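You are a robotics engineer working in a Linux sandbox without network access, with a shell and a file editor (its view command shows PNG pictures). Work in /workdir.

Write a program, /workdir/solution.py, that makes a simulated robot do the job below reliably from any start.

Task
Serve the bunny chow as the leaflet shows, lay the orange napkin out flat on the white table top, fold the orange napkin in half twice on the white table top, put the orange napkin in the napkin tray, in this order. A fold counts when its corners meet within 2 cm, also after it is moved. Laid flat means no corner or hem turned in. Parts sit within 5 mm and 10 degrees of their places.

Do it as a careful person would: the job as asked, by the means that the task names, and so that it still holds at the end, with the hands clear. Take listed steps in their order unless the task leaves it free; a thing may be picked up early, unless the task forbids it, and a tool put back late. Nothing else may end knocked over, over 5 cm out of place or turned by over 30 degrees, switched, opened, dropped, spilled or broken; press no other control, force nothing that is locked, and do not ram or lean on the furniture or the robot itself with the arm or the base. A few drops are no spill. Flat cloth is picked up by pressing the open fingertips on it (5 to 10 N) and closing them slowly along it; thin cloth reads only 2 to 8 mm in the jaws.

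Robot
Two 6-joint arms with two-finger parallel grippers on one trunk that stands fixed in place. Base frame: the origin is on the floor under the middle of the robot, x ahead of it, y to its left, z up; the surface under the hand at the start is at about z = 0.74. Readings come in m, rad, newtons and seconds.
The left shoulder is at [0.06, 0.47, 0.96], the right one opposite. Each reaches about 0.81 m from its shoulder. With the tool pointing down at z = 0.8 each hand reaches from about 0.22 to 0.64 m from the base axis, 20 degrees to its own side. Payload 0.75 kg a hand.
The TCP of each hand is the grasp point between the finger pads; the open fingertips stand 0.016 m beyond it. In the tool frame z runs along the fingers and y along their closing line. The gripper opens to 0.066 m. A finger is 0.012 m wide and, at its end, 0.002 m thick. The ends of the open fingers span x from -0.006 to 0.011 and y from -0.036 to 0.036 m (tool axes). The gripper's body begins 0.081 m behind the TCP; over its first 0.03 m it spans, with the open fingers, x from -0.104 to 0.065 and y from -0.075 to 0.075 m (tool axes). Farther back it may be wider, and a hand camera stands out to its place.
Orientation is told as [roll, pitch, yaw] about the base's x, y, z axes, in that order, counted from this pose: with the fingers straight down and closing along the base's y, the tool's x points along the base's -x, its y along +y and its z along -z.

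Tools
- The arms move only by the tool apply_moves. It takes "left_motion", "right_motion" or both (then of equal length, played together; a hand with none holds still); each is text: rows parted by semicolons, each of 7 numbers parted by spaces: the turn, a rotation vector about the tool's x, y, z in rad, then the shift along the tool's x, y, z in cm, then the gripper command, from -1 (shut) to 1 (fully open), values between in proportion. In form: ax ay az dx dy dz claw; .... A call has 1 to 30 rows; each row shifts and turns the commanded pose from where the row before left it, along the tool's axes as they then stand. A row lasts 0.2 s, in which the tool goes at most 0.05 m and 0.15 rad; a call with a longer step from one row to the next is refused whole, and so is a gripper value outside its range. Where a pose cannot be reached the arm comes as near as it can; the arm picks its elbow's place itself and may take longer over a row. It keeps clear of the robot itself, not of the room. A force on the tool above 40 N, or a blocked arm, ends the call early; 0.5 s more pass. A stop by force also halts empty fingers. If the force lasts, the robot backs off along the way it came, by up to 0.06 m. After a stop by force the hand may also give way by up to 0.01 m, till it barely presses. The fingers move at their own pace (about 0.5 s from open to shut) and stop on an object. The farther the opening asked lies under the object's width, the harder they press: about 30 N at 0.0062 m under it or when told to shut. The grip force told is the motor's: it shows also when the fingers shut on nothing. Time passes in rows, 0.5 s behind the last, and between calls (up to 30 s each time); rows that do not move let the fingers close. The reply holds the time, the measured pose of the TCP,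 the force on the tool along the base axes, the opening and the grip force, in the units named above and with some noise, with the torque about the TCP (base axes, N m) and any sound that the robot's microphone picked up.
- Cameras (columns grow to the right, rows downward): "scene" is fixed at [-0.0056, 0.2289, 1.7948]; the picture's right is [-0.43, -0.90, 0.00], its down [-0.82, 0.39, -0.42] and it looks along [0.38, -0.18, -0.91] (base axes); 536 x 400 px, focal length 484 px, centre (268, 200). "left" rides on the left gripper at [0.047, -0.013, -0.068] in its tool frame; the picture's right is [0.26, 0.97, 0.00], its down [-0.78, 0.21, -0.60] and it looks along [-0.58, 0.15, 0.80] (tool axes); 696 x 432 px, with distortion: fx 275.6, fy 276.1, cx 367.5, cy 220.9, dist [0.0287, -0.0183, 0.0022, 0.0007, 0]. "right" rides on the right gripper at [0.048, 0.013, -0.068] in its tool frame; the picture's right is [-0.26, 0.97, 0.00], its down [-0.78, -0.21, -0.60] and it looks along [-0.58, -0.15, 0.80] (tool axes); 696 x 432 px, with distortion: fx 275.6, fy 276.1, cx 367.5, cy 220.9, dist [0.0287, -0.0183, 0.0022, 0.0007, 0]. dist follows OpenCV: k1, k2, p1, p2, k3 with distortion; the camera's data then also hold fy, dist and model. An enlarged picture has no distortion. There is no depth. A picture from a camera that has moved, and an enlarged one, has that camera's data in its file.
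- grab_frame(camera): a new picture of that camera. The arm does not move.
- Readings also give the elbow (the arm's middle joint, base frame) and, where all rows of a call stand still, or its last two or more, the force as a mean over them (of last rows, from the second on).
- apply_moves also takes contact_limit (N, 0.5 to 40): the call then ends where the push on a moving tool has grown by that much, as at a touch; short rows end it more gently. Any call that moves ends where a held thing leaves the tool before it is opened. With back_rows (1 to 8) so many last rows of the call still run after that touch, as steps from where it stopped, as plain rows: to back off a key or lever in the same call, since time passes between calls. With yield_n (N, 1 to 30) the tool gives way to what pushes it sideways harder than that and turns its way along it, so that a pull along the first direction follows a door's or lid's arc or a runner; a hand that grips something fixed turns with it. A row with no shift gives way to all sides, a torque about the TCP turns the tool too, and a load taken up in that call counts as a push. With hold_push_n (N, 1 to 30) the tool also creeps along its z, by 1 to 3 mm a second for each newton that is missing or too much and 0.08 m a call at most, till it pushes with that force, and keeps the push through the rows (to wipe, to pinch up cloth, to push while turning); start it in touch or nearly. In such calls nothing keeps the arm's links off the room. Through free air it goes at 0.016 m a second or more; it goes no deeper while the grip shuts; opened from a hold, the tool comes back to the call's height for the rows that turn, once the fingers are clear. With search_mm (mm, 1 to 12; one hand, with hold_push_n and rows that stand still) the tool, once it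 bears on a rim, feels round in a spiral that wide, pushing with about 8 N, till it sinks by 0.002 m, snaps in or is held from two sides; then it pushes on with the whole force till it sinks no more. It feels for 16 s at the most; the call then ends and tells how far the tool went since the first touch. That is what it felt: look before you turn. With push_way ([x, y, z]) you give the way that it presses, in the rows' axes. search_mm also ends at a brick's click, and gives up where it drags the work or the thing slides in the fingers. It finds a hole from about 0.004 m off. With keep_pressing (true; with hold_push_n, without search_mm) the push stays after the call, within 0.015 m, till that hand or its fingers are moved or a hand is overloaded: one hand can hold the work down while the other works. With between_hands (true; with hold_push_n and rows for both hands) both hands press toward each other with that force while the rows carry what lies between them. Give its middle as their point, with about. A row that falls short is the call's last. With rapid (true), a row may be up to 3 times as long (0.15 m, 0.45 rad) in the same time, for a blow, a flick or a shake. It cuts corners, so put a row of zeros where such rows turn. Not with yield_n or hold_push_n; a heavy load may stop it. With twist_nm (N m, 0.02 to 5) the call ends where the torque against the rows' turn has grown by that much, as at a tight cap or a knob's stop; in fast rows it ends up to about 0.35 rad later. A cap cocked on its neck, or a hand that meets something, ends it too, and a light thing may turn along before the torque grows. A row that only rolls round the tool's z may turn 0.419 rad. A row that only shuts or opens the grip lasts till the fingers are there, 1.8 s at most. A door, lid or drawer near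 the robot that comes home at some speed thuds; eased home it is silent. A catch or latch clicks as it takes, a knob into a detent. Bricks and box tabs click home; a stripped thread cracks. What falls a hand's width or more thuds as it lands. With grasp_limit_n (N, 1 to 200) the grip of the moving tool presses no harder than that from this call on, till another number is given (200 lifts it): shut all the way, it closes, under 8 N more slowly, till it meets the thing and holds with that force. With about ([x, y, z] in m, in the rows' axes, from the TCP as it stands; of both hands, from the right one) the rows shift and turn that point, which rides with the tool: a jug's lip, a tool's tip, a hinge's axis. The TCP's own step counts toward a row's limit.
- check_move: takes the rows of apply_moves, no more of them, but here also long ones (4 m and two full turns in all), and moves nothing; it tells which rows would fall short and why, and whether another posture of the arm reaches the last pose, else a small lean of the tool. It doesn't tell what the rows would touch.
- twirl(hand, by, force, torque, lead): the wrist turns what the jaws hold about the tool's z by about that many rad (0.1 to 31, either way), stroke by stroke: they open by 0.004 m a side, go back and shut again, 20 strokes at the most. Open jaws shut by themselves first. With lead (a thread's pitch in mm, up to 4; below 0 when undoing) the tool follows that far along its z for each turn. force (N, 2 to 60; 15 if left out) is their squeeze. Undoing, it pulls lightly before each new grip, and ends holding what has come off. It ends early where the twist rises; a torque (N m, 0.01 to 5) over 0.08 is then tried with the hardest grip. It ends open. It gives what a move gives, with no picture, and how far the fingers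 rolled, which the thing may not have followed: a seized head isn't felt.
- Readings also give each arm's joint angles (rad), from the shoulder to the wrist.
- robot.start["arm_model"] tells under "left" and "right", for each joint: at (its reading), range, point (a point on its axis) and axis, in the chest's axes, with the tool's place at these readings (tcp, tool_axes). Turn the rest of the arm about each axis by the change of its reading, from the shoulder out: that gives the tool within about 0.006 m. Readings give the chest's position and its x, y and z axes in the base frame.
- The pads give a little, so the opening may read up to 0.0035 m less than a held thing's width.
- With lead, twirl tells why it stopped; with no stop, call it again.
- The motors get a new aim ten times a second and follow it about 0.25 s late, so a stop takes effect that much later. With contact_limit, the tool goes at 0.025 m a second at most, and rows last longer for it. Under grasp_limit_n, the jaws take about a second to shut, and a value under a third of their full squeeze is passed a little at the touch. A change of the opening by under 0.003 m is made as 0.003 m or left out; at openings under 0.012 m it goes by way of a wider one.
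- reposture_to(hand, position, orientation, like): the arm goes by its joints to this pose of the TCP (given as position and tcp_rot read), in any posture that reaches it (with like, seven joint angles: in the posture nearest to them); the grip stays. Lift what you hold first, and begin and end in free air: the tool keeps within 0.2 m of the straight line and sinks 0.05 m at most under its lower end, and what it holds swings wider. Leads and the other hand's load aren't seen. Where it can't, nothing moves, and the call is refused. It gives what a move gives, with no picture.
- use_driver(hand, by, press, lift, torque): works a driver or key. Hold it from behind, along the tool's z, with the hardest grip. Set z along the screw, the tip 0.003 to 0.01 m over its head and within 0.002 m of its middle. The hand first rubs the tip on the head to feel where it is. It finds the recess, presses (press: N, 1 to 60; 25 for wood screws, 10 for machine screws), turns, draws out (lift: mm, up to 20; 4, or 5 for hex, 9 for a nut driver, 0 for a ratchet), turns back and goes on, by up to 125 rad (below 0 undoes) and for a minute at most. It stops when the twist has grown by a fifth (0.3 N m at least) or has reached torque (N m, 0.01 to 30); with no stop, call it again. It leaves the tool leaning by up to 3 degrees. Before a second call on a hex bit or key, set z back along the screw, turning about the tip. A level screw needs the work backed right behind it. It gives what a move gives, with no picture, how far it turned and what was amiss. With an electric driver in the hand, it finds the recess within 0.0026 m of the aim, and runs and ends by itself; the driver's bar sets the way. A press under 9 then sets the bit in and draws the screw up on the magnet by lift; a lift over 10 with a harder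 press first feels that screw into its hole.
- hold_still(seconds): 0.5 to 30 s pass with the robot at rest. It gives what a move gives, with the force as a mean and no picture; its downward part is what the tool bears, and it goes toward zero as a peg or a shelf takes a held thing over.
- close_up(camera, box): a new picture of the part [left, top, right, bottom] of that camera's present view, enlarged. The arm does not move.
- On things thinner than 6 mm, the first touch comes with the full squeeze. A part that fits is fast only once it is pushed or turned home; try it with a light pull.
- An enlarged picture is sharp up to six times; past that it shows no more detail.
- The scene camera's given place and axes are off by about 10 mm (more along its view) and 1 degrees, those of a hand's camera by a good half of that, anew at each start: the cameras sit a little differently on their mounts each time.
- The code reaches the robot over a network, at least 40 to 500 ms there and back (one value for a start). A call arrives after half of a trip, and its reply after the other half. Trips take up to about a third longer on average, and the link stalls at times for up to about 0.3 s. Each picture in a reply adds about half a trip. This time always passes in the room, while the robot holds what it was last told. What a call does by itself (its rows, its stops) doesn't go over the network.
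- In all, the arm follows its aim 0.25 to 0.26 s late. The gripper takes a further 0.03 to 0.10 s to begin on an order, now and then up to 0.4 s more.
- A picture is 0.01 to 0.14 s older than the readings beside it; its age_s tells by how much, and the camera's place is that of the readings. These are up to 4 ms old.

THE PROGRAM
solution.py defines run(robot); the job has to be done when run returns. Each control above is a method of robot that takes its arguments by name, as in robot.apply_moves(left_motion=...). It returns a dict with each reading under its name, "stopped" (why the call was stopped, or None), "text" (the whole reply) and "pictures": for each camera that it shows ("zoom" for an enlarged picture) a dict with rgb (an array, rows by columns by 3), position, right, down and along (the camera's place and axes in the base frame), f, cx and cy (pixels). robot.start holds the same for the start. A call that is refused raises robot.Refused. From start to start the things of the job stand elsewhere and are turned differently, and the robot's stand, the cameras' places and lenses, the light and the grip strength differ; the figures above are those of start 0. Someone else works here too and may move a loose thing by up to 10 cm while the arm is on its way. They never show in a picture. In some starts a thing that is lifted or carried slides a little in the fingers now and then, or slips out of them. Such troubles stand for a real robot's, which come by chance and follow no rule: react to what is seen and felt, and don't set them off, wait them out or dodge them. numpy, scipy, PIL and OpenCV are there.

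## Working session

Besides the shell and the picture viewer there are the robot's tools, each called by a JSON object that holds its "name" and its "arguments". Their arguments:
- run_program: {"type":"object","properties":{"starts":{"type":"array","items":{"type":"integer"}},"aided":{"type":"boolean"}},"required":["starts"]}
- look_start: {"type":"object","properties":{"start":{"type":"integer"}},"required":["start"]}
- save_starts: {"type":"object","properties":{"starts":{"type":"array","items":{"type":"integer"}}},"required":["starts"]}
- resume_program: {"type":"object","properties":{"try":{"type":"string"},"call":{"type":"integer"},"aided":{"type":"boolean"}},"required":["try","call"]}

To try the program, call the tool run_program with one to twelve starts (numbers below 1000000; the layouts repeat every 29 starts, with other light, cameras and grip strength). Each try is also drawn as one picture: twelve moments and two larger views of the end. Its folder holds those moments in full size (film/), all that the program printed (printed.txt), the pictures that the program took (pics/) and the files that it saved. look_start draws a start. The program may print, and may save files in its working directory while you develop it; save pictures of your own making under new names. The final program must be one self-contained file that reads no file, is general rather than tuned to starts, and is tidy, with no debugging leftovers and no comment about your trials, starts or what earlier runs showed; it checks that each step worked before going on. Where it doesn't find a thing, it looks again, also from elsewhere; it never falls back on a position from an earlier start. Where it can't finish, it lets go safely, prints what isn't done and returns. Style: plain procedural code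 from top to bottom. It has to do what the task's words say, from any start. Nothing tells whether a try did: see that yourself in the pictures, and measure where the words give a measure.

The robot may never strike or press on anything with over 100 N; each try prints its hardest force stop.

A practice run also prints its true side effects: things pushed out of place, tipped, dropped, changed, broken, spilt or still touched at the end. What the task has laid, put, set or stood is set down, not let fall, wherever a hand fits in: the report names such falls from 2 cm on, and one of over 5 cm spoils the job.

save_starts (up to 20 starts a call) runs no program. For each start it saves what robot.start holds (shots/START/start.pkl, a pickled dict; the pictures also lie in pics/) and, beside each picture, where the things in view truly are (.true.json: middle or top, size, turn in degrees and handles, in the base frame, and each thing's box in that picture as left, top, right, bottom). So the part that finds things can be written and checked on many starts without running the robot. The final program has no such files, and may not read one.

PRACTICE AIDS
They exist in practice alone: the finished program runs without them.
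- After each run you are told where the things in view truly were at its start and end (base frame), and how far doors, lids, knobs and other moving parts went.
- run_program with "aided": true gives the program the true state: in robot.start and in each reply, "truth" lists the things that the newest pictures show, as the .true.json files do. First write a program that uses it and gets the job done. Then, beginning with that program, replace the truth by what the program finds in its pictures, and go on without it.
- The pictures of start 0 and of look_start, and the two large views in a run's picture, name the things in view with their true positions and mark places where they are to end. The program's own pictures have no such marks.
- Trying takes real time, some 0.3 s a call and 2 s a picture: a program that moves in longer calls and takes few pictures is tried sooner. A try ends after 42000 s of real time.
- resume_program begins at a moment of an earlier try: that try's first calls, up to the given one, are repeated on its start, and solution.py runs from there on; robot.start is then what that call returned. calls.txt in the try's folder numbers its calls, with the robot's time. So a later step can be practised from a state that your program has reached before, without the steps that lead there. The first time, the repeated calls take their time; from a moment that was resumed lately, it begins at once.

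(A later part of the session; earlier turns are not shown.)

```bash
cd /workdir && cat src/p5_serve.py; cat ex.py e38.py
```

```text
# ---------------------------------------------------------------- finding things

def largest_piece(mask, points):
    """The outline of the largest piece that this mask marks on a grid of points; None if it is too small for the napkin."""
    mask = cv2.morphologyEx(mask.astype(np.uint8), cv2.MORPH_OPEN, np.ones((3, 3), np.uint8))
    loop = max(cv2.findContours(mask, cv2.RETR_EXTERNAL, cv2.CHAIN_APPROX_NONE)[0], key=cv2.contourArea, default=None)
    if loop is None or cv2.contourArea(loop) * length(points[1, 0] - points[0, 0]) ** 2 < 0.007:
        return None
    return points[loop[:, 0, 1], loop[:, 0, 0], :2]


def find_cloth(views, low, high, step=0.003):
    """The outline of the napkin on the table in this area, or None."""
    points = at_height(grid(low, high, step), TABLE + 0.002)
    mask = np.nan_to_num(from_above(views, [likeness(view, "cloth") for view in views], points)) > 0.5
    for name in PLACE:
        if name in PATCH:
            mask &= distance_to(name, points)[0] > 0
    return largest_piece(mask, points)


def find_table_edge(views):
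    """Where the table top begins, on the robot's side."""
    points = at_height(grid((0.1, -0.4), (0.45, 0.4), 0.003), TABLE)
    share = np.nan_to_num(from_above(views, [likeness(view, "table") for view in views], points)).mean(1)
    return points[np.argmax(share > 0.6 * share.max()), 0, 0]


def find_things(views):
    """Find the leaflet, the table's edge, the loose parts and the napkin in pictures of the whole table."""
    if "leaflet" not in PLACE:
        place, score = find_leaflet(views)
        if score > 0.25:
            PLACE["leaflet"] = place
    JOB["edge"] = find_table_edge(views)
    loose = [name for name in SEATS if name not in JOB["done"]]
    for name in loose:
        PLACE.pop(name, None)
        LEVEL.pop(name, None)
    for name in loose:
        place, score = spot(views, name, (0.15, -0.75), (0.75, 0.4), avoid=[thing for thing in PLACE if thing in PATCH])
        if score > 0.35:
            PLACE[name] = place
    JOB["cloth"] = find_cloth(views, (0.15, -0.4), (0.8, 0.7))
    if JOB["cloth"] is not None:
        PLACE["heap"] = np.r_[JOB["cloth"].mean(0), 0.0]


def look_for(name):
    """Search for a part that is not where it was: first around there, then all over the table."""
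    if name in PLACE:
        view = look_at(nearer_hand(PLACE[name]), PLACE[name], 0.3)
        measure(view, "board", 0.0)
        for level in (0.0, BOARD_TOP):
            LEVEL[name] = level
            if measure(view, name, 0.14, tilt=0.1) and (distance_to("board", at_height(PLACE[name], 0.0))[0] < 0) == (level > 0):
                return True
    for shift in (0.03, -0.04):
        for hand in HANDS:
            travel(hand, overview_poses(hand, shift * SIDE[hand])[0])
        find_things(overview(HANDS, shift))
        if name in PLACE and measure(look_at(nearer_hand(PLACE[name]), PLACE[name], 0.22), name, 0.04):
            return True
    return False


# ---------------------------------------------------------------- planning the grasps

GRIP = {"loaf": 9, "plug": 6, "chutney": 20, "carrot": 20, "raita": 20, "spoon": 20}
BREAD = ("loaf", "plug")
HOVER = 0.05


def seat_of(name):
    """Where a part belongs, as [x, y, yaw]; the plug goes by the loaf that it closes."""
    if name == "plug":
        return PLACE["loaf"]
    return np.r_[laid(SEATS[name][:2], PLACE["board"]), PLACE["board"][2]]


def grasps_of(name):
    """Ways to hold a part, as rows of the hand's pose in the part's frame and the width held."""
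    pitches, across = np.arange(-0.8, 0.81, 0.1), [-np.pi / 2, np.pi / 2]
    if name == "loaf":
        return combinations([0], [0], [0.04], [-0.07, 0, 0.07], pitches, across, [0.058])
    if name == "plug":
        return np.vstack([combinations([0], [0], [0.0155], [-0.12, 0, 0.12], pitches, yaws, [width])
                          for yaws, width in ((across, 0.04), ([0, np.pi], 0.056))])
    if name == "spoon":
        return np.vstack([combinations([-0.04, -0.028, -0.015, 0.0], [0], [0.0028 + 0.01 * roll ** 2], [roll], pitches, [0, np.pi], [0.011])
                          for roll in (-0.4, -0.3, -0.15, 0, 0.15, 0.3, 0.4)])
    return combinations([0], [0], [0.017], [0], pitches, np.arange(24) * np.pi / 12, [0.0415])


def wide_enough(width):
    return np.minimum(OPENING, width + np.where(width < 0.02, 0.013, 0.02))


def holding_poses(hand, grasps, places, level):
    xy = places[..., :2] + grasps[..., :1] * way(places[..., 2])
    angles = grasps[..., 3:6] + places[..., 2:] * [0, 0, 1]
    return unwound(hand, np.concatenate([at_height(xy, TABLE + level + grasps[..., 2]), angles], -1))


def awkwardness(hand, poses, openings, skip):
    """The cost of working at these poses: 100 or more where they are out of reach or touch something."""
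    cost = np.maximum(strain(hand, poses), strain(hand, backed(poses, HOVER)) / 2) + strain(hand, raised(poses, HOVER)) // 100 * 2
    cost[cost >= 50] = 200.0
    for opening in np.unique(openings):
        these = (cost < 50) & (openings == opening)
        room = np.minimum(*(clearance(p[these], hand_points(opening), skip) for p in (poses, backed(poses, 0.025))))
        cost[these] += np.clip(1 - room / 0.014, 0, 9) ** 2 * 6 + 100 * (room < 0)
    return cost


def seat_choices(name):
    """Rows of the turns about the vertical, and about the spoon's handle, that a part may have over its seat."""
    turns = np.arange(0, 2 * np.pi, PERIOD.get(name, np.pi / 12))
    return combinations(turns, np.arange(-0.4, 0.41, 0.1) if name == "spoon" else [0.0])


def seat_costs(hand, name, grasps):
    """For each of these grasps and each seat choice, the cost of putting the part in its seat."""
    costs = []
    for yaw, roll in seat_choices(name):
        poses = holding_poses(hand, grasps, seat_of(name) + [0, 0, yaw], SEATS[name][2] + 0.004 * (name == "spoon"))
        poses[:, 3] += roll * np.cos(grasps[:, 5])
        costs.append(awkwardness(hand, poses, grasps[:, 6] + 0.007, (name, "board") + ("loaf",) * (name == "plug")) + 5 * abs(roll))
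    return np.array(costs).T


def lean_costs(hand, grasps):
    return 6 * np.abs(grasps[:, 3]) + 2 * np.abs(grasps[:, 4]) + (hand == "left") + (grasps[:, 6] == 0.056)


def pick_choices(hand, name):
    """The best grasps for a part where it lies, and their costs."""
    grasps, level = grasps_of(name), LEVEL.get(name, 0.0)
    under = ["board"] * (level > 0) + ["loaf"] * (level > 0.03)
    poses = holding_poses(hand, grasps, PLACE[name], level)
    cost = awkwardness(hand, poses, wide_enough(grasps[:, 6]), [name] + under) + lean_costs(hand, grasps)
    best = np.argsort(cost)[:60]
    return grasps[best], cost[best]


def plan_part(name):
    """The cost, hand and grasp of the best way to take a part straight to its seat."""
    plans = []
    for hand in HANDS:
        grasps, cost = pick_choices(hand, name)
        cost = cost + seat_costs(hand, name, grasps).min(1)
        plans.append((cost.min(), hand, grasps[cost.argmin()], None))
    return min(plans, key=lambda plan: plan[0])


def plan_relay(name):
    """The cost, hand, grasp and free place for a part that must be put down and taken anew on its way."""
    steps = np.arange(-0.175, 0.18, 0.025)
    places = PLACE[name] + combinations(steps, steps, np.arange(12) * np.pi / 6)
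    points = at_height(places[:, None, :2] + np.linspace(-1, 1, 3)[:, None] * SIZE[name][0] * way(places[:, None, 2]), TABLE)
    room = [distance_to(thing, points)[0] for thing in PLACE if thing in SIZE and thing != name] + [points[..., 0] - JOB["edge"]]
    if JOB["cloth"] is not None:
        room.append(length(points[..., None, :2] - JOB["cloth"][::4]).min(-1))
    room = np.min(room, axis=(0, 2)) - SIZE[name][1]
    places, onward = places[room > 0.015], []
    for hand in HANDS:
        grasps = grasps_of(name)[grasps_of(name)[:, 5] < np.pi + 0.1]
        cost = seat_costs(hand, name, grasps).min(1) + lean_costs(hand, grasps)
        onward += [cost[i] + 2 * strain(hand, holding_poses(hand, grasps[i], places, 0.0)) for i in np.argsort(cost)[:40]]
    onward = np.min(onward, 0) + 60 * np.maximum(0.05 - room[room > 0.015], 0)
    plans = [(200.0, None, None, None)]
    for hand in HANDS:
        for grasp, cost in list(zip(*pick_choices(hand, name)))[:8]:
            few = np.argsort(onward + strain(hand, holding_poses(hand, grasp, places, 0.0)))[:30]
            poses = holding_poses(hand, grasp, places[few], 0.0)
            cost = cost + onward[few] + awkwardness(hand, poses, np.full(len(few), grasp[6] + 0.01), [name])
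            plans.append((cost.min(), hand, grasp, places[few[cost.argmin()]]))
    return min(plans, key=lambda plan: plan[0])


def plan_step(name):
    """The best next move of a part.  Only where there is no other may the hand come close over the soft heap of cloth."""
    for level in (0.0, -0.035):
        LEVEL["heap"] = level
        cost, hand, grasp, place = plan_part(name)
        if cost > 12:
            cost, hand, grasp, place = min(plan_relay(name), (cost + 2, hand, grasp, place), key=lambda plan: plan[0])
        if cost < 100:
            break
    return cost, hand, grasp, place


# ---------------------------------------------------------------- serving

def draw_out_board():
    """If a seat lies too near the robot's deck, grip the board between two hollows and draw it out a little."""
    start = PLACE["board"]
    for pull in (0.0, 0.015, 0.03, 0.042):
        PLACE["board"] = start + [pull, 0, 0]
        upright = {name: grasps_of(name)[np.abs(grasps_of(name)[:, 3:5]).sum(1) < 0.01] for name in ("loaf", "chutney", "spoon")}
        if all(min(seat_costs(hand, name, grasps[:12]).min() for hand in HANDS) < 1.2 for name, grasps in upright.items()):
            break
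    PLACE["board"] = start
    if not pull:
        return
    hand = "right"
    measure(look_at(hand, start, 0.3), "board", 0.14)
    pairs = np.array([(seat_of(a)[:2], seat_of(b)[:2]) for a in DISHES for b in DISHES if a != b])
    poses = unwound(hand, np.c_[at_height(pairs.mean(1), TABLE + 0.0105), np.zeros((6, 2)), heading(pairs[:, 0] - pairs[:, 1]) + np.pi / 2])
    pose = poses[(awkwardness(hand, poses, np.full(6, 0.056), ["board"]) - poses[:, 0]).argmin()]
    travel(hand, raised(pose, 0.04), 0.056)
    lower({hand: pose}, [0.02, 0.008, 0.0])
    set_opening([hand], 0.0, grasp_limit_n=25)
    set_opening([hand], 0.0)
    print('   board grip', gap(hand), pull)  #D
    creep({hand: pose + [pull, 0, 0, 0, 0, 0]}, pace=0.005)
    let_go(hand, 0.04)
    measure(look_at(hand, start + [pull, 0, 0], 0.3), "board", 0.06)
    print('   board', PLACE['board'] - start)  #D


def let_go(hand, width):
    """Open the fingers and draw back; where they catch in a hollow, ease them out of it first."""
    opening, start = min(OPENING, width + 0.008), where(hand)
    for rise in (0.005, 0.01, 0.015):
        set_opening([hand], opening, 2)
        if gap(hand) < opening - 0.003:
            set_opening([hand], opening, 2)
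        if gap(hand) > opening - 0.003:
            break
        print('   CAUGHT', gap(hand))  #D
        set_opening([hand], 0.0)
        creep({hand: raised(start, rise)})
    else:
        set_opening([hand], opening, 2)
    glide({hand: backed(ARM[hand]["goal"], HOVER + 0.02)}, pace=0.012)
    renew_aim(hand)


def pick_up(name, hand, grasp):
    """Take a part with this grasp.  Gives its origin and axes in the tool's frame, or None."""
    level, above = LEVEL.get(name, 0.0), SIZE[name][3] - grasp[2]
    planned = holding_poses(hand, grasp, PLACE[name], level)
    park(other(hand))
    travel(hand, backed(planned, HOVER + above), OPENING)
    fit = measure(look(hand), name, 0.03, tilt=0.1 if level and name != "plug" else 0.008)
    if not fit:
        look_for(name)
        return None
    pose = holding_poses(hand, grasp, PLACE[name], level)
    if length(pose[:2] - planned[:2]) > 0.015 or abs(pose[5] - planned[5]) > 0.25:
        return None
    if level:
        pose[:2] += fit["axes"][:2, 2] * (grasp[2] + above / 2)
        pose[2] = max(pose[2], TABLE + BOARD_TOP + 0.001)
    glide({hand: backed(pose, above + 0.024)}, pace=0.012, opening=wide_enough(grasp[6]))
    for back in (above + 0.012, above / 4 + 0.003, 0.0):
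        creep({hand: backed(pose, back)})
    trim([hand], 0.002, 2)
    set_opening([hand], 0.0, grasp_limit_n=GRIP[name])
    set_opening([hand], 0.0)
    print('   grip', name, hand, grasp.round(2), gap(hand), JOB['reply'][hand + '_grasp_force'], ((where(hand) - pose) * 1e3).round(1)[:3])  #D
    if not grasp[6] * (0.7 if name in BREAD else 1.0) - 0.004 < gap(hand) < grasp[6] + 0.005:
        let_go(hand, grasp[6])
        return None
    now = where(hand)
    origin, axes = attitude(now).T @ (body_of(name)[1] - now[:3]), attitude(now).T @ fit["axes"]
    origin[1] = -grasp[2] * axes[1, 2]
    LEVEL.pop(name, None)
    glide({hand: raised(pose, 0.035)}, pace=0.012)
    return None if has_lost(hand, name, grasp) else (origin, axes)


def pose_for(hand, hold, place, level, roll=0.0):
    """The hand's pose at which what it holds is at this place."""
    axes, pivot = turn(2, place[2]) @ turn(0, roll), np.array([0, 0, 0.006])
    tool = axes @ hold[1].T
    return make_pose(hand, at_height(place, TABLE + level) + pivot - axes @ pivot - tool @ hold[0], tool)


def see_held(view, name, hold, width):
    """Fit the part between the fingers, which squash the bread.  Gives its origin and axes in the tool's frame."""
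    tip, tool = view["tool"]
    closing = np.abs(hold[1][1])
    squash = 1 - closing ** 2 * (1 - view["gap"] / width) * (name in BREAD)
    fits = [fit_shape(view, lambda eye: edges_of(name, eye / squash) * np.r_[squash, squash, 1, 1, 1],
                      tip + tool @ (hold[0] + shift), tool @ hold[1], np.r_[0.004 - 0.003 * closing, 0.015 + 0.05 * closing],
                      reaches=(16, 10, 6, 4, 3))
            for shift in ([0, 0, 0], [0, 0, 0.007], [0.005, 0, 0], [-0.005, 0, 0])]
    fit = max(fits, key=lambda fit: fit["met"] * (1.15 if fit is fits[0] else 1))
    print('   held', name, fit['met'], round(fit['share'], 2), ((tool.T @ (fit["origin"] - tip) - hold[0]) * 1e3).round(1), np.degrees(spin_of(tool.T @ fit['axes'] @ hold[1].T)).round(1))  #D
    return (tool.T @ (fit["origin"] - tip), tool.T @ fit["axes"]) if fit["share"] > 0.45 and fit["met"] > 20 else hold


def held_body(view, name, hold):
    tip, tool = view["tool"]
    return [(name, tip + tool @ hold[0], tool @ hold[1])]


def load_of(name, hold):
    """What travel() has to know of a held part."""
    points = np.vstack([at_height(loop[::4], z) for rings in BODIES[name] for loop, z in rings])
    return dict(load=hold[0] + points @ hold[1].T, skip=[name], pace=0.025)


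def has_lost(hand, name, grasp):
    """True if the part has left the fingers; it is then thought to lie under them."""
    if gap(hand) > grasp[6] / 2:
        return False
    print('   LOST', name, where(hand))  #D
    PLACE[name] = np.r_[where(hand)[:2], PLACE[name][2]]
    glide({hand: raised(where(hand), 0.03)})
    renew_aim(hand)
    look_for(name)
    return True


def wiggle(hand):
    """Circle the fingertips from the wrist, so that a part that rests on the rim of its seat slips in."""
    pose, steps = ARM[hand]["goal"], np.arange(1, 19)
    arm = attitude(pose)[:, 2] * (WRIST + TIP[2])
    swings = [spin(at_height(size * way(angle), 0.0)) for size, angle in zip(np.interp(steps, [0, 9, 16, 18], [0.012, 0.028, 0.028, 0]), steps * 0.85)]
    play({hand: [np.r_[make_pose(hand, pose[:3] + swing @ arm - arm, swing @ attitude(pose)), 0.0] for swing in swings]})


def see_board_past(hand, name, hold):
    """Measure the board, looking past the part in the hand."""
    for aside in (0.12, -0.12, 0.0):
        view = look_at(hand, PLACE["board"][:2] + [0, aside], 0.28, **load_of(name, hold))
        held = held_body(view, name, hold)
        fit = measure(view, "board", 0.0, held) or measure(view, "board", 0.14, held)
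        if fit:
            return fit
    return None


def aim_at_seat(name, hand, grasp, hold):
    """Carry the held part over its seat and aim it by sight.  Gives the pose in which it
    will sit, its turn there and how it lies in the hand, or None if it is lost on the way."""
    seen = None
    for _ in range(3):
        yaw, roll = seat_choices(name)[seat_costs(hand, name, grasp[None])[0].argmin()]
        planned = pose_for(hand, hold, seat_of(name) + [0, 0, yaw], SEATS[name][2], roll)
        travel(hand, raised(planned, 0.035 if name == "plug" else 0.05), **load_of(name, hold))
        if has_lost(hand, name, grasp):
            return None
        view = look(hand)
        hold = see_held(view, name, hold, grasp[6])
        seen = measure(view, "board", 0.0, held_body(view, name, hold)) or seen
        if name == "plug":
            seen = measure(view, "loaf", 0.0, held_body(view, name, hold)) or seen
        pose = pose_for(hand, hold, seat_of(name) + [0, 0, yaw], SEATS[name][2], roll)
        print('   aim', ((pose - planned) * 1e3).round(1), seen and (seen['met'], round(float(seen['share']), 2))); aim_truth(view, name, hold)  #D
        if not seen:
            seen = see_board_past(hand, name, hold)
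        elif length(pose[:2] - planned[:2]) < 0.015:
            break
    # The fingertips stay above the rim of the seat.
    pose[2] = max(pose[2], TABLE + (SEATS["loaf"][2] + SIZE["loaf"][3] + 0.005 if name == "plug" else BOARD_TOP))
    return pose, yaw, hold


def went_in(name, hand, grasp, hold, pose):
    """Ease the held part into its seat.  False if it is felt or seen to catch on the rim."""
    for height in (0.006, 0.0015):
        creep({hand: raised(pose, height)})
    if name != "plug":
        press([hand], 3.0, 0.007)
        print('   pressed', ((where(hand) - pose) * 1e3).round(1)[:3], round(push_felt(hand), 1), end='')  #D
        wiggle(hand)
    print('   end', ((where(hand) - pose) * 1e3).round(1)[:3], round(push_felt(hand), 1))  #D
    high = where(hand)[2] - pose[2]
    if name == "spoon":
        return creep({hand: raised(where(hand), 0.002)})
    if name in DISHES:
        return high < 0.0035
    origin, axes = see_held(look(hand), name, hold, grasp[6])
    seat_truth(name)  #D
    return high < 0.006 and length(spin_of(axes @ hold[1].T)[:2]) < 0.07


def put_in_seat(name, hand, grasp, hold):
    """Set the held part down in its seat, aiming anew where it catches.  False if it is lost on the way."""
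    for tries_left in (2, 1, 0):
        aim = aim_at_seat(name, hand, grasp, hold)
        if aim is None:
            return False
        pose, yaw, hold = aim
        lower({hand: pose}, [0.028, 0.02, 0.012])
        trim([hand], 0.0007)
        if has_lost(hand, name, grasp):
            return False
        if went_in(name, hand, grasp, hold, pose) or not tries_left:
            break
        glide({hand: raised(pose, 0.03)}, pace=0.012)
    LEVEL[name], PLACE[name] = SEATS[name][2], seat_of(name) + [0, 0, yaw]
    let_go(hand, grasp[6])
    return True


def put_aside(name, hand, grasp, hold, place):
    pose = pose_for(hand, hold, place, 0.0)
    travel(hand, raised(pose, 0.03), **load_of(name, hold))
    if not has_lost(hand, name, grasp):
        lower({hand: pose}, [0.012, 0.002])
        press([hand], 2.0, 0.01)
        PLACE[name] = place
        let_go(hand, grasp[6])


def misfit(hand, name):
    """Look at a part on the board.  Under 1 if it sits well in its seat."""
    set_opening([hand], OPENING)
    for distance in (0.0, 0.2, 0.27):
        view = look_at(hand, seat_of(name), distance) if distance else look(hand)
        base = measure(view, "board", distance / 5)
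        if name == "plug":
            base = measure(view, "loaf", 0.0)
            PLACE[name][:2] = PLACE["loaf"][:2]
        fit = measure(view, name, 0.0, tilt=0.008 if name == "plug" else 0.15)
        if base and fit:
            turned = wrap(PLACE[name][2] - seat_of(name)[2], PERIOD.get(name, 1e-9))
            high = (fit["origin"][2] - base["origin"][2] - SEATS[name][2]) * (name != "plug")
            print('   seen', (own_frame(seat_of(name), PLACE[name]) * 1e3).round(1), 'yaw %.1f high %.1f tilt %.1f share %.2f' % (np.degrees(turned), high * 1e3, np.degrees(np.arccos(fit['axes'][2, 2])), fit['share']), distance)  #D
            aside, lean = length(PLACE[name][:2] - seat_of(name)[:2]), length(fit["axes"][:2, 2])
            if name == "spoon":
                return max(aside / 0.0046, abs(turned) / 0.12, high / 0.006, lean / 0.13)
            return max(aside / 0.0035, abs(turned) / 0.1, high / 0.0028, lean / 0.055)
    look_for(name)
    return 9.0


def serve(name):
    """Bring one part to its seat.  True once it is seen to sit there."""
    puts = 0
    for _ in range(12):
        if name not in PLACE and not look_for(name):
            return False
        part, (cost, hand, grasp, place) = name, plan_step(name)
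        neighbours = [thing for thing in SEATS if thing in PLACE and thing != name and thing not in JOB["done"]]
        if cost > 100 and neighbours:
            part = min(neighbours, key=lambda thing: length(PLACE[thing][:2] - PLACE[name][:2]))
            cost, hand, grasp, place = plan_relay(part)
        if cost > 100:
            return False
        hold = pick_up(part, hand, grasp)
        if hold and place is not None:
            put_aside(part, hand, grasp, hold, place)
        elif hold and put_in_seat(name, hand, grasp, hold):
            puts += 1
            r = misfit(hand, name)
            seat_truth(name)  #D
            if r < (1.0 if puts < 3 else 1.8):
                return True
    return False
def resume(robot, base, tag):
    restore(robot, base + '_' + _os.getcwd().split('_')[-1], tag); _DEV['n'] = 0
def nap(tag=''):
    n = truth('orange napkin'); C = np.array(n['own_corners'])
    print(tag, ' '.join('%d,%d,%d' % (c[0] * 1e3, c[1] * 1e3, round(c[2] * 1e3 - 740)) for c in C), 'open', n['lies_open'], 'top', round(n['top_z'] * 1e3 - 740), 'd01,12,23,30,02,13', [int(round(1000*np.linalg.norm(C[a] - C[b]))) for a,b in ((0,1),(1,2),(2,3),(3,0),(0,2),(1,3))]); return C
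def top(name='top'):
    vs=see_napkin();nap(name);Q=spread_corners(vs);topmap(name,vs,cloth_box()[:2],marks=Q[:,:2]);print('   Q',Q[:,3].round(2),(length(Q[:,:2]-np.roll(Q[:,:2],1,0))*1e3).round(),'area %.3f'%(cv2.contourArea((JOB['cloth']*1e3).astype(np.float32))/298**2));return vs,Q
def RUN(): return int(_os.getcwd().split('/')[-1][:3])
def rel(tag=''):
    n=truth('orange napkin');C=np.array(n['own_corners']);D=length(C[:,None]-C[None])
    u=unit(C[:,:2].mean(0)-np.array(n['centre'][:2]));a=heading(u)+np.pi/4;R=(C-C[3]);R[:,:2]=np.c_[R[:,:2]@way(a),R[:,:2]@way(a+np.pi/2)]
    print(tag,'max %d'%round(D.max()*1e3),'rel',' '.join('%d,%d,%d'%tuple(np.round(r*1e3)) for r in R[:3]),'c3',(C[3]*1e3-[0,0,740]).round(),'open',n['lies_open'],'top',round(n['top_z']*1e3-740))
def meet(tag,fw=None):
    """each lifted corner less the corner that it is to meet: ahead, to the left, up"""
    n=truth('orange napkin');C=np.array(n['own_corners'])
    if fw is not None:
        o=np.argsort(C[:,:2]@fw);lf=np.array([-fw[1],fw[0]]);P=[(i,[j for j in o[2:] if (i-j)%2][0] if length(C[o[0]]-C[o[1]])<.1 else min(o[2:],key=lambda j:abs((C[j]-C[i])[:2]@lf))) for i in sorted(o[:2],key=lambda i:-C[i,1] if length(C[o[0]]-C[o[1]])>.1 else C[i,2])]
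        _DEV['meet']=(fw,lf,P);nap(tag);return
    fw,lf,P=_DEV['meet']
    print(tag,' '.join('%d>%d: %d,%d,%d'%(i,j,round((C[i]-C[j])[:2]@fw*1e3),round((C[i]-C[j])[:2]@lf*1e3),round((C[i]-C[j])[2]*1e3)) for i,j in P),'open',n['lies_open'],'top',round(n['top_z']*1e3-740))
def stack(tag, d=None):
    """corners less the lowest one: along d, to the left, up"""
    n=truth('orange napkin');C=np.array(n['own_corners'])
    if d is not None:
        a=C[:,:2]@d;o=np.argsort(-a);lf=np.array([-d[1],d[0]])
        if min(length(C[i]-C[j]) for i in range(4) for j in range(i))>.15:
            o=sorted(o[:2],key=lambda i:-C[i,:2]@lf);P=[(min((j for j in range(4) if j not in o),key=lambda j:abs((C[j]-C[i])[:2]@lf)),i) for i in o]
        else:
            tb=max(o[:2],key=lambda i:i in _DEV['tops']);lb=o[0]+o[1]-tb;ta=[i for i in _DEV['tops'] if i!=tb][0];la=6-tb-lb-ta;P=[(lb,tb),(la,tb),(ta,tb)]
        if len(P)==2: _DEV['tops']=[p[0] for p in P]
        _DEV['stack']=(d,lf,P)
    d,lf,P=_DEV['stack'];D=length(C[:,None]-C[None])
    print(tag,' '.join('%d>%d: %d,%d,%d'%(i,j,round((C[i]-C[j])[:2]@d*1e3),round((C[i]-C[j])[:2]@lf*1e3),round((C[i]-C[j])[2]*1e3)) for i,j in P),'| z',round(C[P[0][1],2]*1e3-740),'top',round(n['top_z']*1e3-740),'max %d'%round(D.max()*1e3) if len(P)==3 else '')
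def side(tag,target,yaw,hand='left',r=0.05,dist=.075):
    travel(hand,unwound(hand,np.r_[target[:2]-dist*way(yaw),.80,0,-.65,yaw]),OPENING)
    v=look(hand);u=project(v,np.array([target]))[0];s=r*276/length(v['eye']-target)
    p=JOB['robot'].close_up(camera=hand,box=[int(max(0,u[0]-s*1.6)),int(max(0,u[1]-s)),int(min(696,u[0]+s*1.6)),int(min(432,u[1]+s))])['pictures']['zoom']
    _DEV['n']+=1;cv2.imwrite('x%02d_%s.png'%(_DEV['n'],tag),p['rgb'][...,::-1])
def lax():
    _lil=globals()['lies_in_layers']
    def lies(layers):
        global spread_corners
        sc=spread_corners;got=[]
        def keep(v): got.append(sc(v));return got[-1]
        spread_corners=keep
        try: r=_lil(layers)
        finally: spread_corners=sc
        if r is None: print('   CHECK',layers,'BAD')
        return got[-1] if got else None
    globals()['lies_in_layers']=lies
def zoom(tag,hand='right',r=.035):
    v=look(hand);t=where(hand)[:3]+[0,0,.006];u=project(v,np.array([t]))[0];s=r*276/length(v['eye']-t)
    p=JOB['robot'].close_up(camera=hand,box=[int(max(0,u[0]-s*1.3)),int(max(0,u[1]-s)),int(min(696,u[0]+s*1.3)),int(min(432,u[1]+s))])['pictures']['zoom']
    _DEV['n']+=1;cv2.imwrite('x%02d_%s.png'%(_DEV['n'],tag),p['rgb'][...,::-1])
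def ends(tag):
    n=truth('orange napkin');C=np.array(n['own_corners']);d,lf,P=_DEV['stack'];o=[P[0][1],P[0][0],P[2][0],P[1][0]] if len(P)==3 else [P[0][1],P[0][0],P[1][1],P[1][0]]
    if tag=='start': _DEV['C0']=C;return
    D=(C-_DEV['C0'])*1e3
    print('  ',tag,' '.join('%d: %d,%d'%(i,round(-D[i,:2]@d),round(-D[i,:2]@lf)) for i in o),'top',round(n['top_z']*1e3-740))
_lil=lies_in_layers
def lies_in_layers(layers):
    global spread_corners
    sc=spread_corners;got=[]
    def keep(v): got.append(sc(v));return got[-1]
    spread_corners=keep
    try: r=_lil(layers)
    finally: spread_corners=sc
    print('   CHECK',layers,'ok' if r is not None else 'BAD')
    if layers==4: rel('F2')
    return got[-1] if got else None
_lay=lay_flat
def lay_flat():
    r=_lay()
    if r is None:
        print('LAY FAILED');checkpoint('layfail');v=see_napkin()
        if v and cloth_share()>.88: return spread_corners(v)
    return r
_tighten=tighten
def tighten(c):
    checkpoint('pull%d'%_DEV['calls']);_tighten(c)
_run=run
def run(robot):
    try: _run(robot)
    finally:
        print('END',JOB['done'],JOB['reply']['time'])
        for n in JOB['done'][:6]: seat_truth(n)
        dump()
```

```bash
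cd /workdir && cat src/p4_room.py src/p3_survey.py; cat runs/126_start36/dev.txt | tail -30; ls runs/126_start36 | head -40
```

```text
# ---------------------------------------------------------------- keeping clear

# The hand's body as boxes of (x from, x to, half y, back from, back to), counted from the fingertips.
HAND_BOXES = ((-0.04, 0.028, 0.078, 0.088, 0.122), (0.028, 0.062, 0.024, 0.085, 0.11),
              (-0.12, -0.04, 0.027, 0.11, 0.155), (-0.043, 0.025, 0.04, 0.13, 0.21))
DECK_FRONT, DECK_TOP = 0.165, 0.89


def hand_points(opening):
    """Points on the hand's surface in the tool's axes, the fingers' ends left out."""
    points = [(x, sign * (opening / 2 + y), -back) for back in (0.008, 0.018, 0.03, 0.045, 0.06, 0.075)
              for x in (-0.005 - 0.4 * back, 0.0, 0.005 + 0.26 * back)
              for y in (0.09 * back, 0.002 + min(0.42 * back, 0.028)) for sign in (-1, 1)]
    for low, high, half, *backs in HAND_BOXES:
        points += [(x, y, -back) for x in np.linspace(low, high, 3) for y in np.linspace(-half, half, 2 + int(half / 0.015))
                   for back in backs]
    return np.array(points)


def clearance(poses, points, skip=()):
    """For each pose, how near these points of the hand come to anything."""
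    points = poses[..., None, :3] + points @ np.swapaxes(attitude(poses), -1, -2)
    gaps = [points[..., 2] - TABLE + 0.012, np.maximum(points[..., 0] - DECK_FRONT + 0.01, points[..., 2] - DECK_TOP)]
    gaps += [np.maximum(*distance_to(name, points)) for name in PLACE if name in SIZE and name not in skip]
    if "leaflet" in PLACE:
        aside = np.abs(own_frame(PLACE["leaflet"], points)[..., 1]) - LEAFLET_HALF
        gaps.append(np.max([0.9 * before_leaflet(points), aside, points[..., 2] - TABLE - LEAFLET_HEIGHT], 0) - 0.004)
    return np.min(gaps, 0).min(-1)


def unwound(hand, poses):
    """These poses, with each yaw on the turn that the wrist can take."""
    poses, outward = np.array(poses, float), bearing(hand, poses)
    poses[..., 5] = outward + wrap(poses[..., 5] - outward)
    return poses


def strain(hand, poses):
    """0 where the arm is at ease, rising to 1 near its limits and to 100 beyond them."""
    q = joints_for(hand, poses)
    room = np.minimum(q - JOINT_LOW, JOINT_HIGH - q).min(-1)
    return np.where(reachable(hand, poses), np.maximum(np.clip(1 - room / 0.2, 0, 1), np.clip(2 - q[..., 2] / 0.4, 0, 1)), 100.0)


def backed(poses, by):
    """These poses, drawn back along the fingers."""
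    poses = np.array(poses, float)
    poses[..., :3] -= by * attitude(poses)[..., 2]
    return poses


def combinations(*choices):
    return np.stack(np.meshgrid(*choices, indexing="ij"), -1).reshape(-1, len(choices))


def travel(hand, goal, opening=None, load=None, skip=(), pace=0.03):
    """Go to a pose over whatever lies between; load holds points of what the hand carries."""
    start = ARM[hand]["goal"]
    points = np.vstack([hand_points(OPENING if load is None else gap(hand)), [[0, 0, 0]] if load is None else load])
    best = (-1.0, None)
    for height, pull in combinations(max(start[2], goal[2]) + np.arange(0, 0.15, 0.015), [0.0, 0.1]):
        first, last = np.r_[start[:2], height, start[3:]], np.r_[goal[:2], height, goal[3:]]
        middle = (first + last) / 2
        middle[0] = max(middle[0] - pull, min(middle[0], 0.32))
        room = clearance(np.vstack([np.linspace(first, middle, 12)[1:], np.linspace(middle, last, 12)[:-1]]), points, skip).min()
        if room > best[0] + 0.003:
            best = (room, [first, middle, last, goal] if pull else [first, last, goal])
        if room > 0.028:
            break
    return glide({hand: best[1]}, pace, opening)


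def park(hand):
    if length(ARM[hand]["goal"] - rest_pose(hand)) > 0.01:
        travel(hand, rest_pose(hand))


def view_pose(hand, target, distance, yaw=None):
    """A clear pose from which the hand's camera looks down on this point as steeply as it can."""
    target = at_height(target, TABLE)
    yaw = bearing(hand, target) / 2 if yaw is None else yaw
    angles = combinations([-0.3, 0.0, 0.3], np.arange(-0.7, 0.55, 0.1), yaw + np.arange(-1.2, 1.3, 0.3))
    poses = unwound(hand, aim_camera(hand, target, distance, angles))
    eyes, _ = camera_at(hand, poses[:, :3], attitude(poses), ARM[hand]["fault"])
    cost = (length(unit(eyes - target)[:, :2]) * 3 + np.abs(angles[:, 0]) + np.abs(angles[:, 2] - yaw) * 0.4 + strain(hand, poses)
            + 50 * (clearance(poses, hand_points(OPENING)) < 0.035) + 50 * (poses[:, 2] < TABLE + 0.09))
    return poses[cost.argmin()]


def nearer_hand(point):
    return "left" if point[1] > 0.05 else "right"


def look_at(hand, target, distance, **carrying):
    park(other(hand))
    travel(hand, view_pose(hand, target, distance), **(carrying or {"opening": OPENING}))
    return look(hand)


# ---------------------------------------------------------------- touching down

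def push_felt(hand):
    return JOB["reply"][hand + "_wrist_force"][2] - ARM[hand]["idle"]


def lower(poses, heights):
    """Come down to these poses through these heights, noting at the first what force is felt in free air."""
    for step, height in enumerate(heights):
        creep({hand: raised(pose, height) for hand, pose in poses.items()}, pace=0.012)
        if not step:
            for hand in poses:
                ARM[hand]["idle"] = JOB["reply"][hand + "_wrist_force"][2]


def press(hands, force, deepest=0.004):
    """Lean the shoulders on until the hands push down with this force, or have sunk that far below their goals."""
    for _ in range(8):
        weak = [hand for hand in hands if push_felt(hand) < force - 1 and where(hand)[2] > ARM[hand]["goal"][2] - deepest]
        if not weak:
            return
        for hand in weak:
            ARM[hand]["lead"][1] += np.clip((force - push_felt(hand)) / 700, 0.002, 0.012)
        play({hand: [np.r_[ARM[hand]["goal"], ARM[hand]["opening"]]] * 2 for hand in weak})


# ---------------------------------------------------------------- calibration

FAULT_SPREAD = np.r_[0.02, 0.012, 0.012, 0.05, 0.04, 0.06, 0.008, 0.008, 0.008, [0.012] * 3, [0.01] * 3]
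LOOSE = np.array([0.03, 0.03, 0.02, 0.1, 0.1, 0.15])


def finger_edges():
    rows = []
    for sign in (-1, 1):
        end, near, far = (finger_points(OPENING, sign, back) for back in (0.0, 0.03, 0.045))
        for a, b, count in ((near[0], end[0], 14), (end[1], end[2], 7), (end[2], far[2], 14)):
            points = a + np.linspace(0.15, 0.85, count)[:, None] * (b - a)
            rows.append(np.c_[points, np.tile(np.r_[sign * unit(b - a), -4, 0, 0], (count, 1))])
    return np.vstack(rows)


def sighting(view, name, fit, floor):
    """A fit, kept as the shape's pose in the camera's frame with a matrix that weighs errors in it."""
    spread = np.linalg.inv(fit["information"] + np.diag(1 / LOOSE ** 2)) + np.diag(np.square(floor))
    return dict(hand=view["hand"], joints=view["joints"], name=name, weigh=np.linalg.inv(np.linalg.cholesky(spread)),
                origin=view["axes"].T @ (fit["origin"] - view["eye"]), axes=view["axes"].T @ fit["axes"])


def sight_fingers(hand, views):
    """Find the open fingers, which stay dark in all pictures; they show where the camera truly sits."""
    tone = np.zeros_like(views[0]["tone"])
    tone[..., 0] = np.minimum(np.max([view["tone"][..., 0] for view in views], 0), 0.7)
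    view = dict(views[0], tone=tone, eye=ARM[hand]["mount"][0], axes=ARM[hand]["mount"][1])
    edges, shifts = finger_edges(), np.arange(-0.03, 0.0301, 0.002)
    shifts = np.stack(np.meshgrid(shifts, shifts, shifts), -1).reshape(-1, 1, 3)
    pixels = project(view, edges[:, :3] + shifts)
    across = 4 * unit(project(view, edges[:, :3] + 0.001 * edges[:, 3:6] + shifts) - pixels)[..., ::-1] * [-1, 1]
    light = cv2.GaussianBlur(tone[..., 0], (0, 0), 2.5)
    score = (sample(light, pixels + across, 0.3) - sample(light, pixels - across, 0.3)).mean(1)
    fit = fit_shape(view, lambda eye: edges, shifts[score.argmax(), 0], np.eye(3), [0.01] * 3 + [0.012] * 3,
                    free=view["inside"] > 0)
    return [sighting(view, "fingers", fit, [0.0001] * 3 + [0.004, 0.004, 0.002])] if fit["share"] > 0.7 else []


def calibrate(sightings):
    """Find both arms' faults, with the places of the board and the tray, from all sightings.
    Gives each sighting's remaining error."""
    names = sorted({s["name"] for s in sightings} - {"fingers"})

    def errors(x):
        rows = []
        for s in sightings:
            fault = x[:15] if s["hand"] == "left" else x[15:30]
            if s["name"] == "fingers":
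                tool = origin, axes = np.zeros(3), np.eye(3)
            else:
                tool = true_tool(s["hand"], s["joints"], fault)
                origin, axes = lying_at(x[30:].reshape(-1, 3)[names.index(s["name"])])
            eye, camera = camera_at(s["hand"], *tool, fault)
            rows.append(s["weigh"] @ np.r_[axes.T @ (eye + camera @ s["origin"] - origin), spin_of(axes.T @ camera @ s["axes"])])
        return np.array(rows)

    def cost(x):
        rows = errors(x)
        return np.r_[(rows / (1 + (rows ** 2).sum(1, keepdims=True) / 25) ** 0.25).ravel(), x[:30] / np.tile(FAULT_SPREAD, 2)]

    start = np.concatenate([ARM[hand]["fault"] for hand in HANDS] + [PLACE[name] for name in names])
    x = least_squares(cost, start, x_scale=0.01, max_nfev=20, ftol=1e-4).x
    for hand, fault in zip(HANDS, (x[:15], x[15:30])):
        aimed = joints_for(hand, ARM[hand]["goal"])
        ARM[hand]["fault"] = fault
        tcp, axes = true_tool(hand, aimed, fault)
        ARM[hand]["goal"] = make_pose(hand, tcp + axes @ TIP, axes)
    PLACE.update(zip(names, x[30:].reshape(-1, 3)))
    return length(errors(x))


def sight_things(view):
    """Measure the board and the tray in one picture, near where they are thought to lie."""
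    found = []
    for name, period, floor in (("board", np.pi, [0.0003] * 3 + [0.002] * 3), ("tray", np.pi / 2, [0.001] * 3 + [0.006] * 3)):
        if shown(view, outline(name)) > 0.45 and length(view["eye"][:2] - PLACE[name][:2]) < 0.33:
            guess, _ = spot([view], name, PLACE[name][:2] - 0.04, PLACE[name][:2] + 0.04)
            guess[2] = PLACE[name][2] + wrap(guess[2] - PLACE[name][2], period)
            fits = [fit_thing(view, name, *lying_at(place), LOOSE, reaches=(16, 10, 6, 3, 2, 2)) for place in (PLACE[name], guess)]
            fit = max(fits, key=lambda fit: fit["met"])
            if fit["met"] > (110 if name == "board" else 80) and fit["share"] > 0.55:
                found.append(sighting(view, name, fit, floor))
    return found


def aim_camera(hand, target, distance, angles):
    """Poses with these angles that show the target in the free part of the hand's picture."""
    poses = np.c_[np.zeros((len(angles), 3)), angles]
    axes = attitude(poses)
    offset, mounted = camera_at(hand, np.zeros(3), np.eye(3), ARM[hand]["fault"])
    ray = mounted @ unit(np.array([0.0, -0.42, 1.0]))
    poses[:, :3] = target - axes @ (offset + distance * ray - TIP)
    return poses


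def calibration_poses(hand, name, count):
    """Poses as unlike each other as may be, all of which show this thing."""
    target = at_height(PLACE[name], TABLE)
    angles = np.stack(np.meshgrid([-0.35, 0, 0.35], np.arange(-0.7, 0.6, 0.2),
                                  bearing(hand, target) + np.arange(-1.8, 1.9, 0.45)), -1).reshape(-1, 3)
    poses = np.vstack([aim_camera(hand, target, distance, angles) for distance in (0.26, 0.33)])
    poses = poses[reachable(hand, poses) & (poses[:, 2] > 0.9) & (poses[:, 0] > 0.22) & (poses[:, 0] < 0.44)]
    joints = joints_for(hand, poses) * [2, 2, 2, 1, 1, 0.6]
    chosen = [int(np.abs(poses[:, 3:5]).sum(1).argmin())] if len(poses) else []
    while 0 < len(chosen) < min(count, len(poses)):
        chosen.append(int(length(joints[:, None] - joints[chosen]).min(1).argmax()))
    return list(poses[chosen][np.argsort(poses[chosen, 5])])


def overview_poses(hand, shift):
    side = SIDE[hand]
    return [np.array([x, side * y + shift, z, 0.0, pitch, -0.26 * side])
            for x, y, z, pitch in ((0.28, 0.3, 1.06, 0.15), (0.39, 0.22, 1.06, 0.05), (0.46, 0.32, 1.06, -0.15))]


def overview(hands, shift):
    """Pictures of the whole table from high up."""
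    views = []
    for step in range(3):
        glide({hand: overview_poses(hand, shift * SIDE[hand])[step] for hand in hands}, opening=OPENING)
        views += [look(hand) for hand in hands]
    return views


def find_board_and_tray(views):
    """Find both roughly, and which way round the board lies."""
    for name in ("board", "tray"):
        PLACE[name], score = spot(views, name, (0.15, -0.7), (0.65, 0.8))
        if score < 0.25:
            return False
    PLACE["board"] = max((PLACE["board"] + [0, 0, half] for half in (0, np.pi)), key=lambda place: sum(
        fit_thing(view, "board", *lying_at(place), LOOSE, reaches=(10, 6, 3, 2))["met"] for view in views))
    return True


def survey(shift):
    """Look over the table and calibrate both arms on the fingers, the board and the tray.
    Gives the pictures taken, or none if they do not agree."""
    views = overview(HANDS, shift)
    for hand in HANDS:
        ARM[hand]["white"] = np.median([view["white"] for view in views if view["hand"] == hand], 0)
    sightings = [s for hand in HANDS for s in sight_fingers(hand, [view for view in views if view["hand"] == hand])]
    if sightings:
        calibrate(sightings)
    if not find_board_and_tray([place_view(view) for view in views]):
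        return []
    sightings += [s for view in views for s in sight_things(view)]
    for plan in ({"right": ("board", 6), "left": ("tray", 4)}, {"left": ("board", 4)}):
        if sightings:
            calibrate(sightings)
        poses = {hand: calibration_poses(hand, *plan[hand]) if hand in plan else [rest_pose(hand)] for hand in HANDS}
        for step in range(max(len(p) for p in poses.values())):
            glide({hand: poses[hand][step] for hand in HANDS if step < len(poses[hand])})
            for hand in plan:
                if step < len(poses[hand]):
                    views.append(look(hand))
                    sightings += sight_things(views[-1])
    sound = [s for s, error in zip(sightings, calibrate(sightings)) if error < 9] if sightings else []
    if len(sound) < 0.7 * len(sightings) or any(sum(s["hand"] == hand for s in sound) < 5 for hand in HANDS):
        return []
    calibrate(sound)
    return [place_view(view) for view in views]
VARIANT (0.056, 13, 0.013, 0.001)
   grip loaf right [ 0.    0.    0.04  0.   -0.   -1.57  0.06] 0.0504 5.6 [ 0.4  0.7 -1.3]
   held loaf 136 0.86 [-1.8 -0.4 -0.7] [ 0.1 -1.7  0. ]
   aim [-0.7 -1.1 -0.7  2.4 30.4  8.9] (40, 0.8)
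   EST-TRUE held [-4.4  2.9  0.5] base [-5.1  3.5] yaw 182
   pressed [-0.1  0.3  0.4] 3.0   end [-0.1 -1.5 -1.3] 2.7
   held loaf 139 0.89 [ 0.3  0.  -1.8] [-0.   0.3 -0.1]
   TRUE loaf [ 2.9 -0.9] yaw 0 tilt 0 [0.749, 0.809]
   seen [ 1. -2.] yaw 0.1 high -0.9 tilt 0.4 share 0.94 0.0
   TRUE loaf [ 0.9 -1.8] yaw 0 tilt 0 [0.749, 0.809]
Not done: plug, chutney, carrot, raita, spoon, napkin laid flat, first fold, second fold, napkin in the tray, board back in its place
END ['loaf'] 139.6
   TRUE loaf [ 0.9 -1.8] yaw 0 tilt 0 [0.749, 0.809]
calls.txt
dev.txt
film
film.png
log.pkl
pics
printed.txt
solution.py
```

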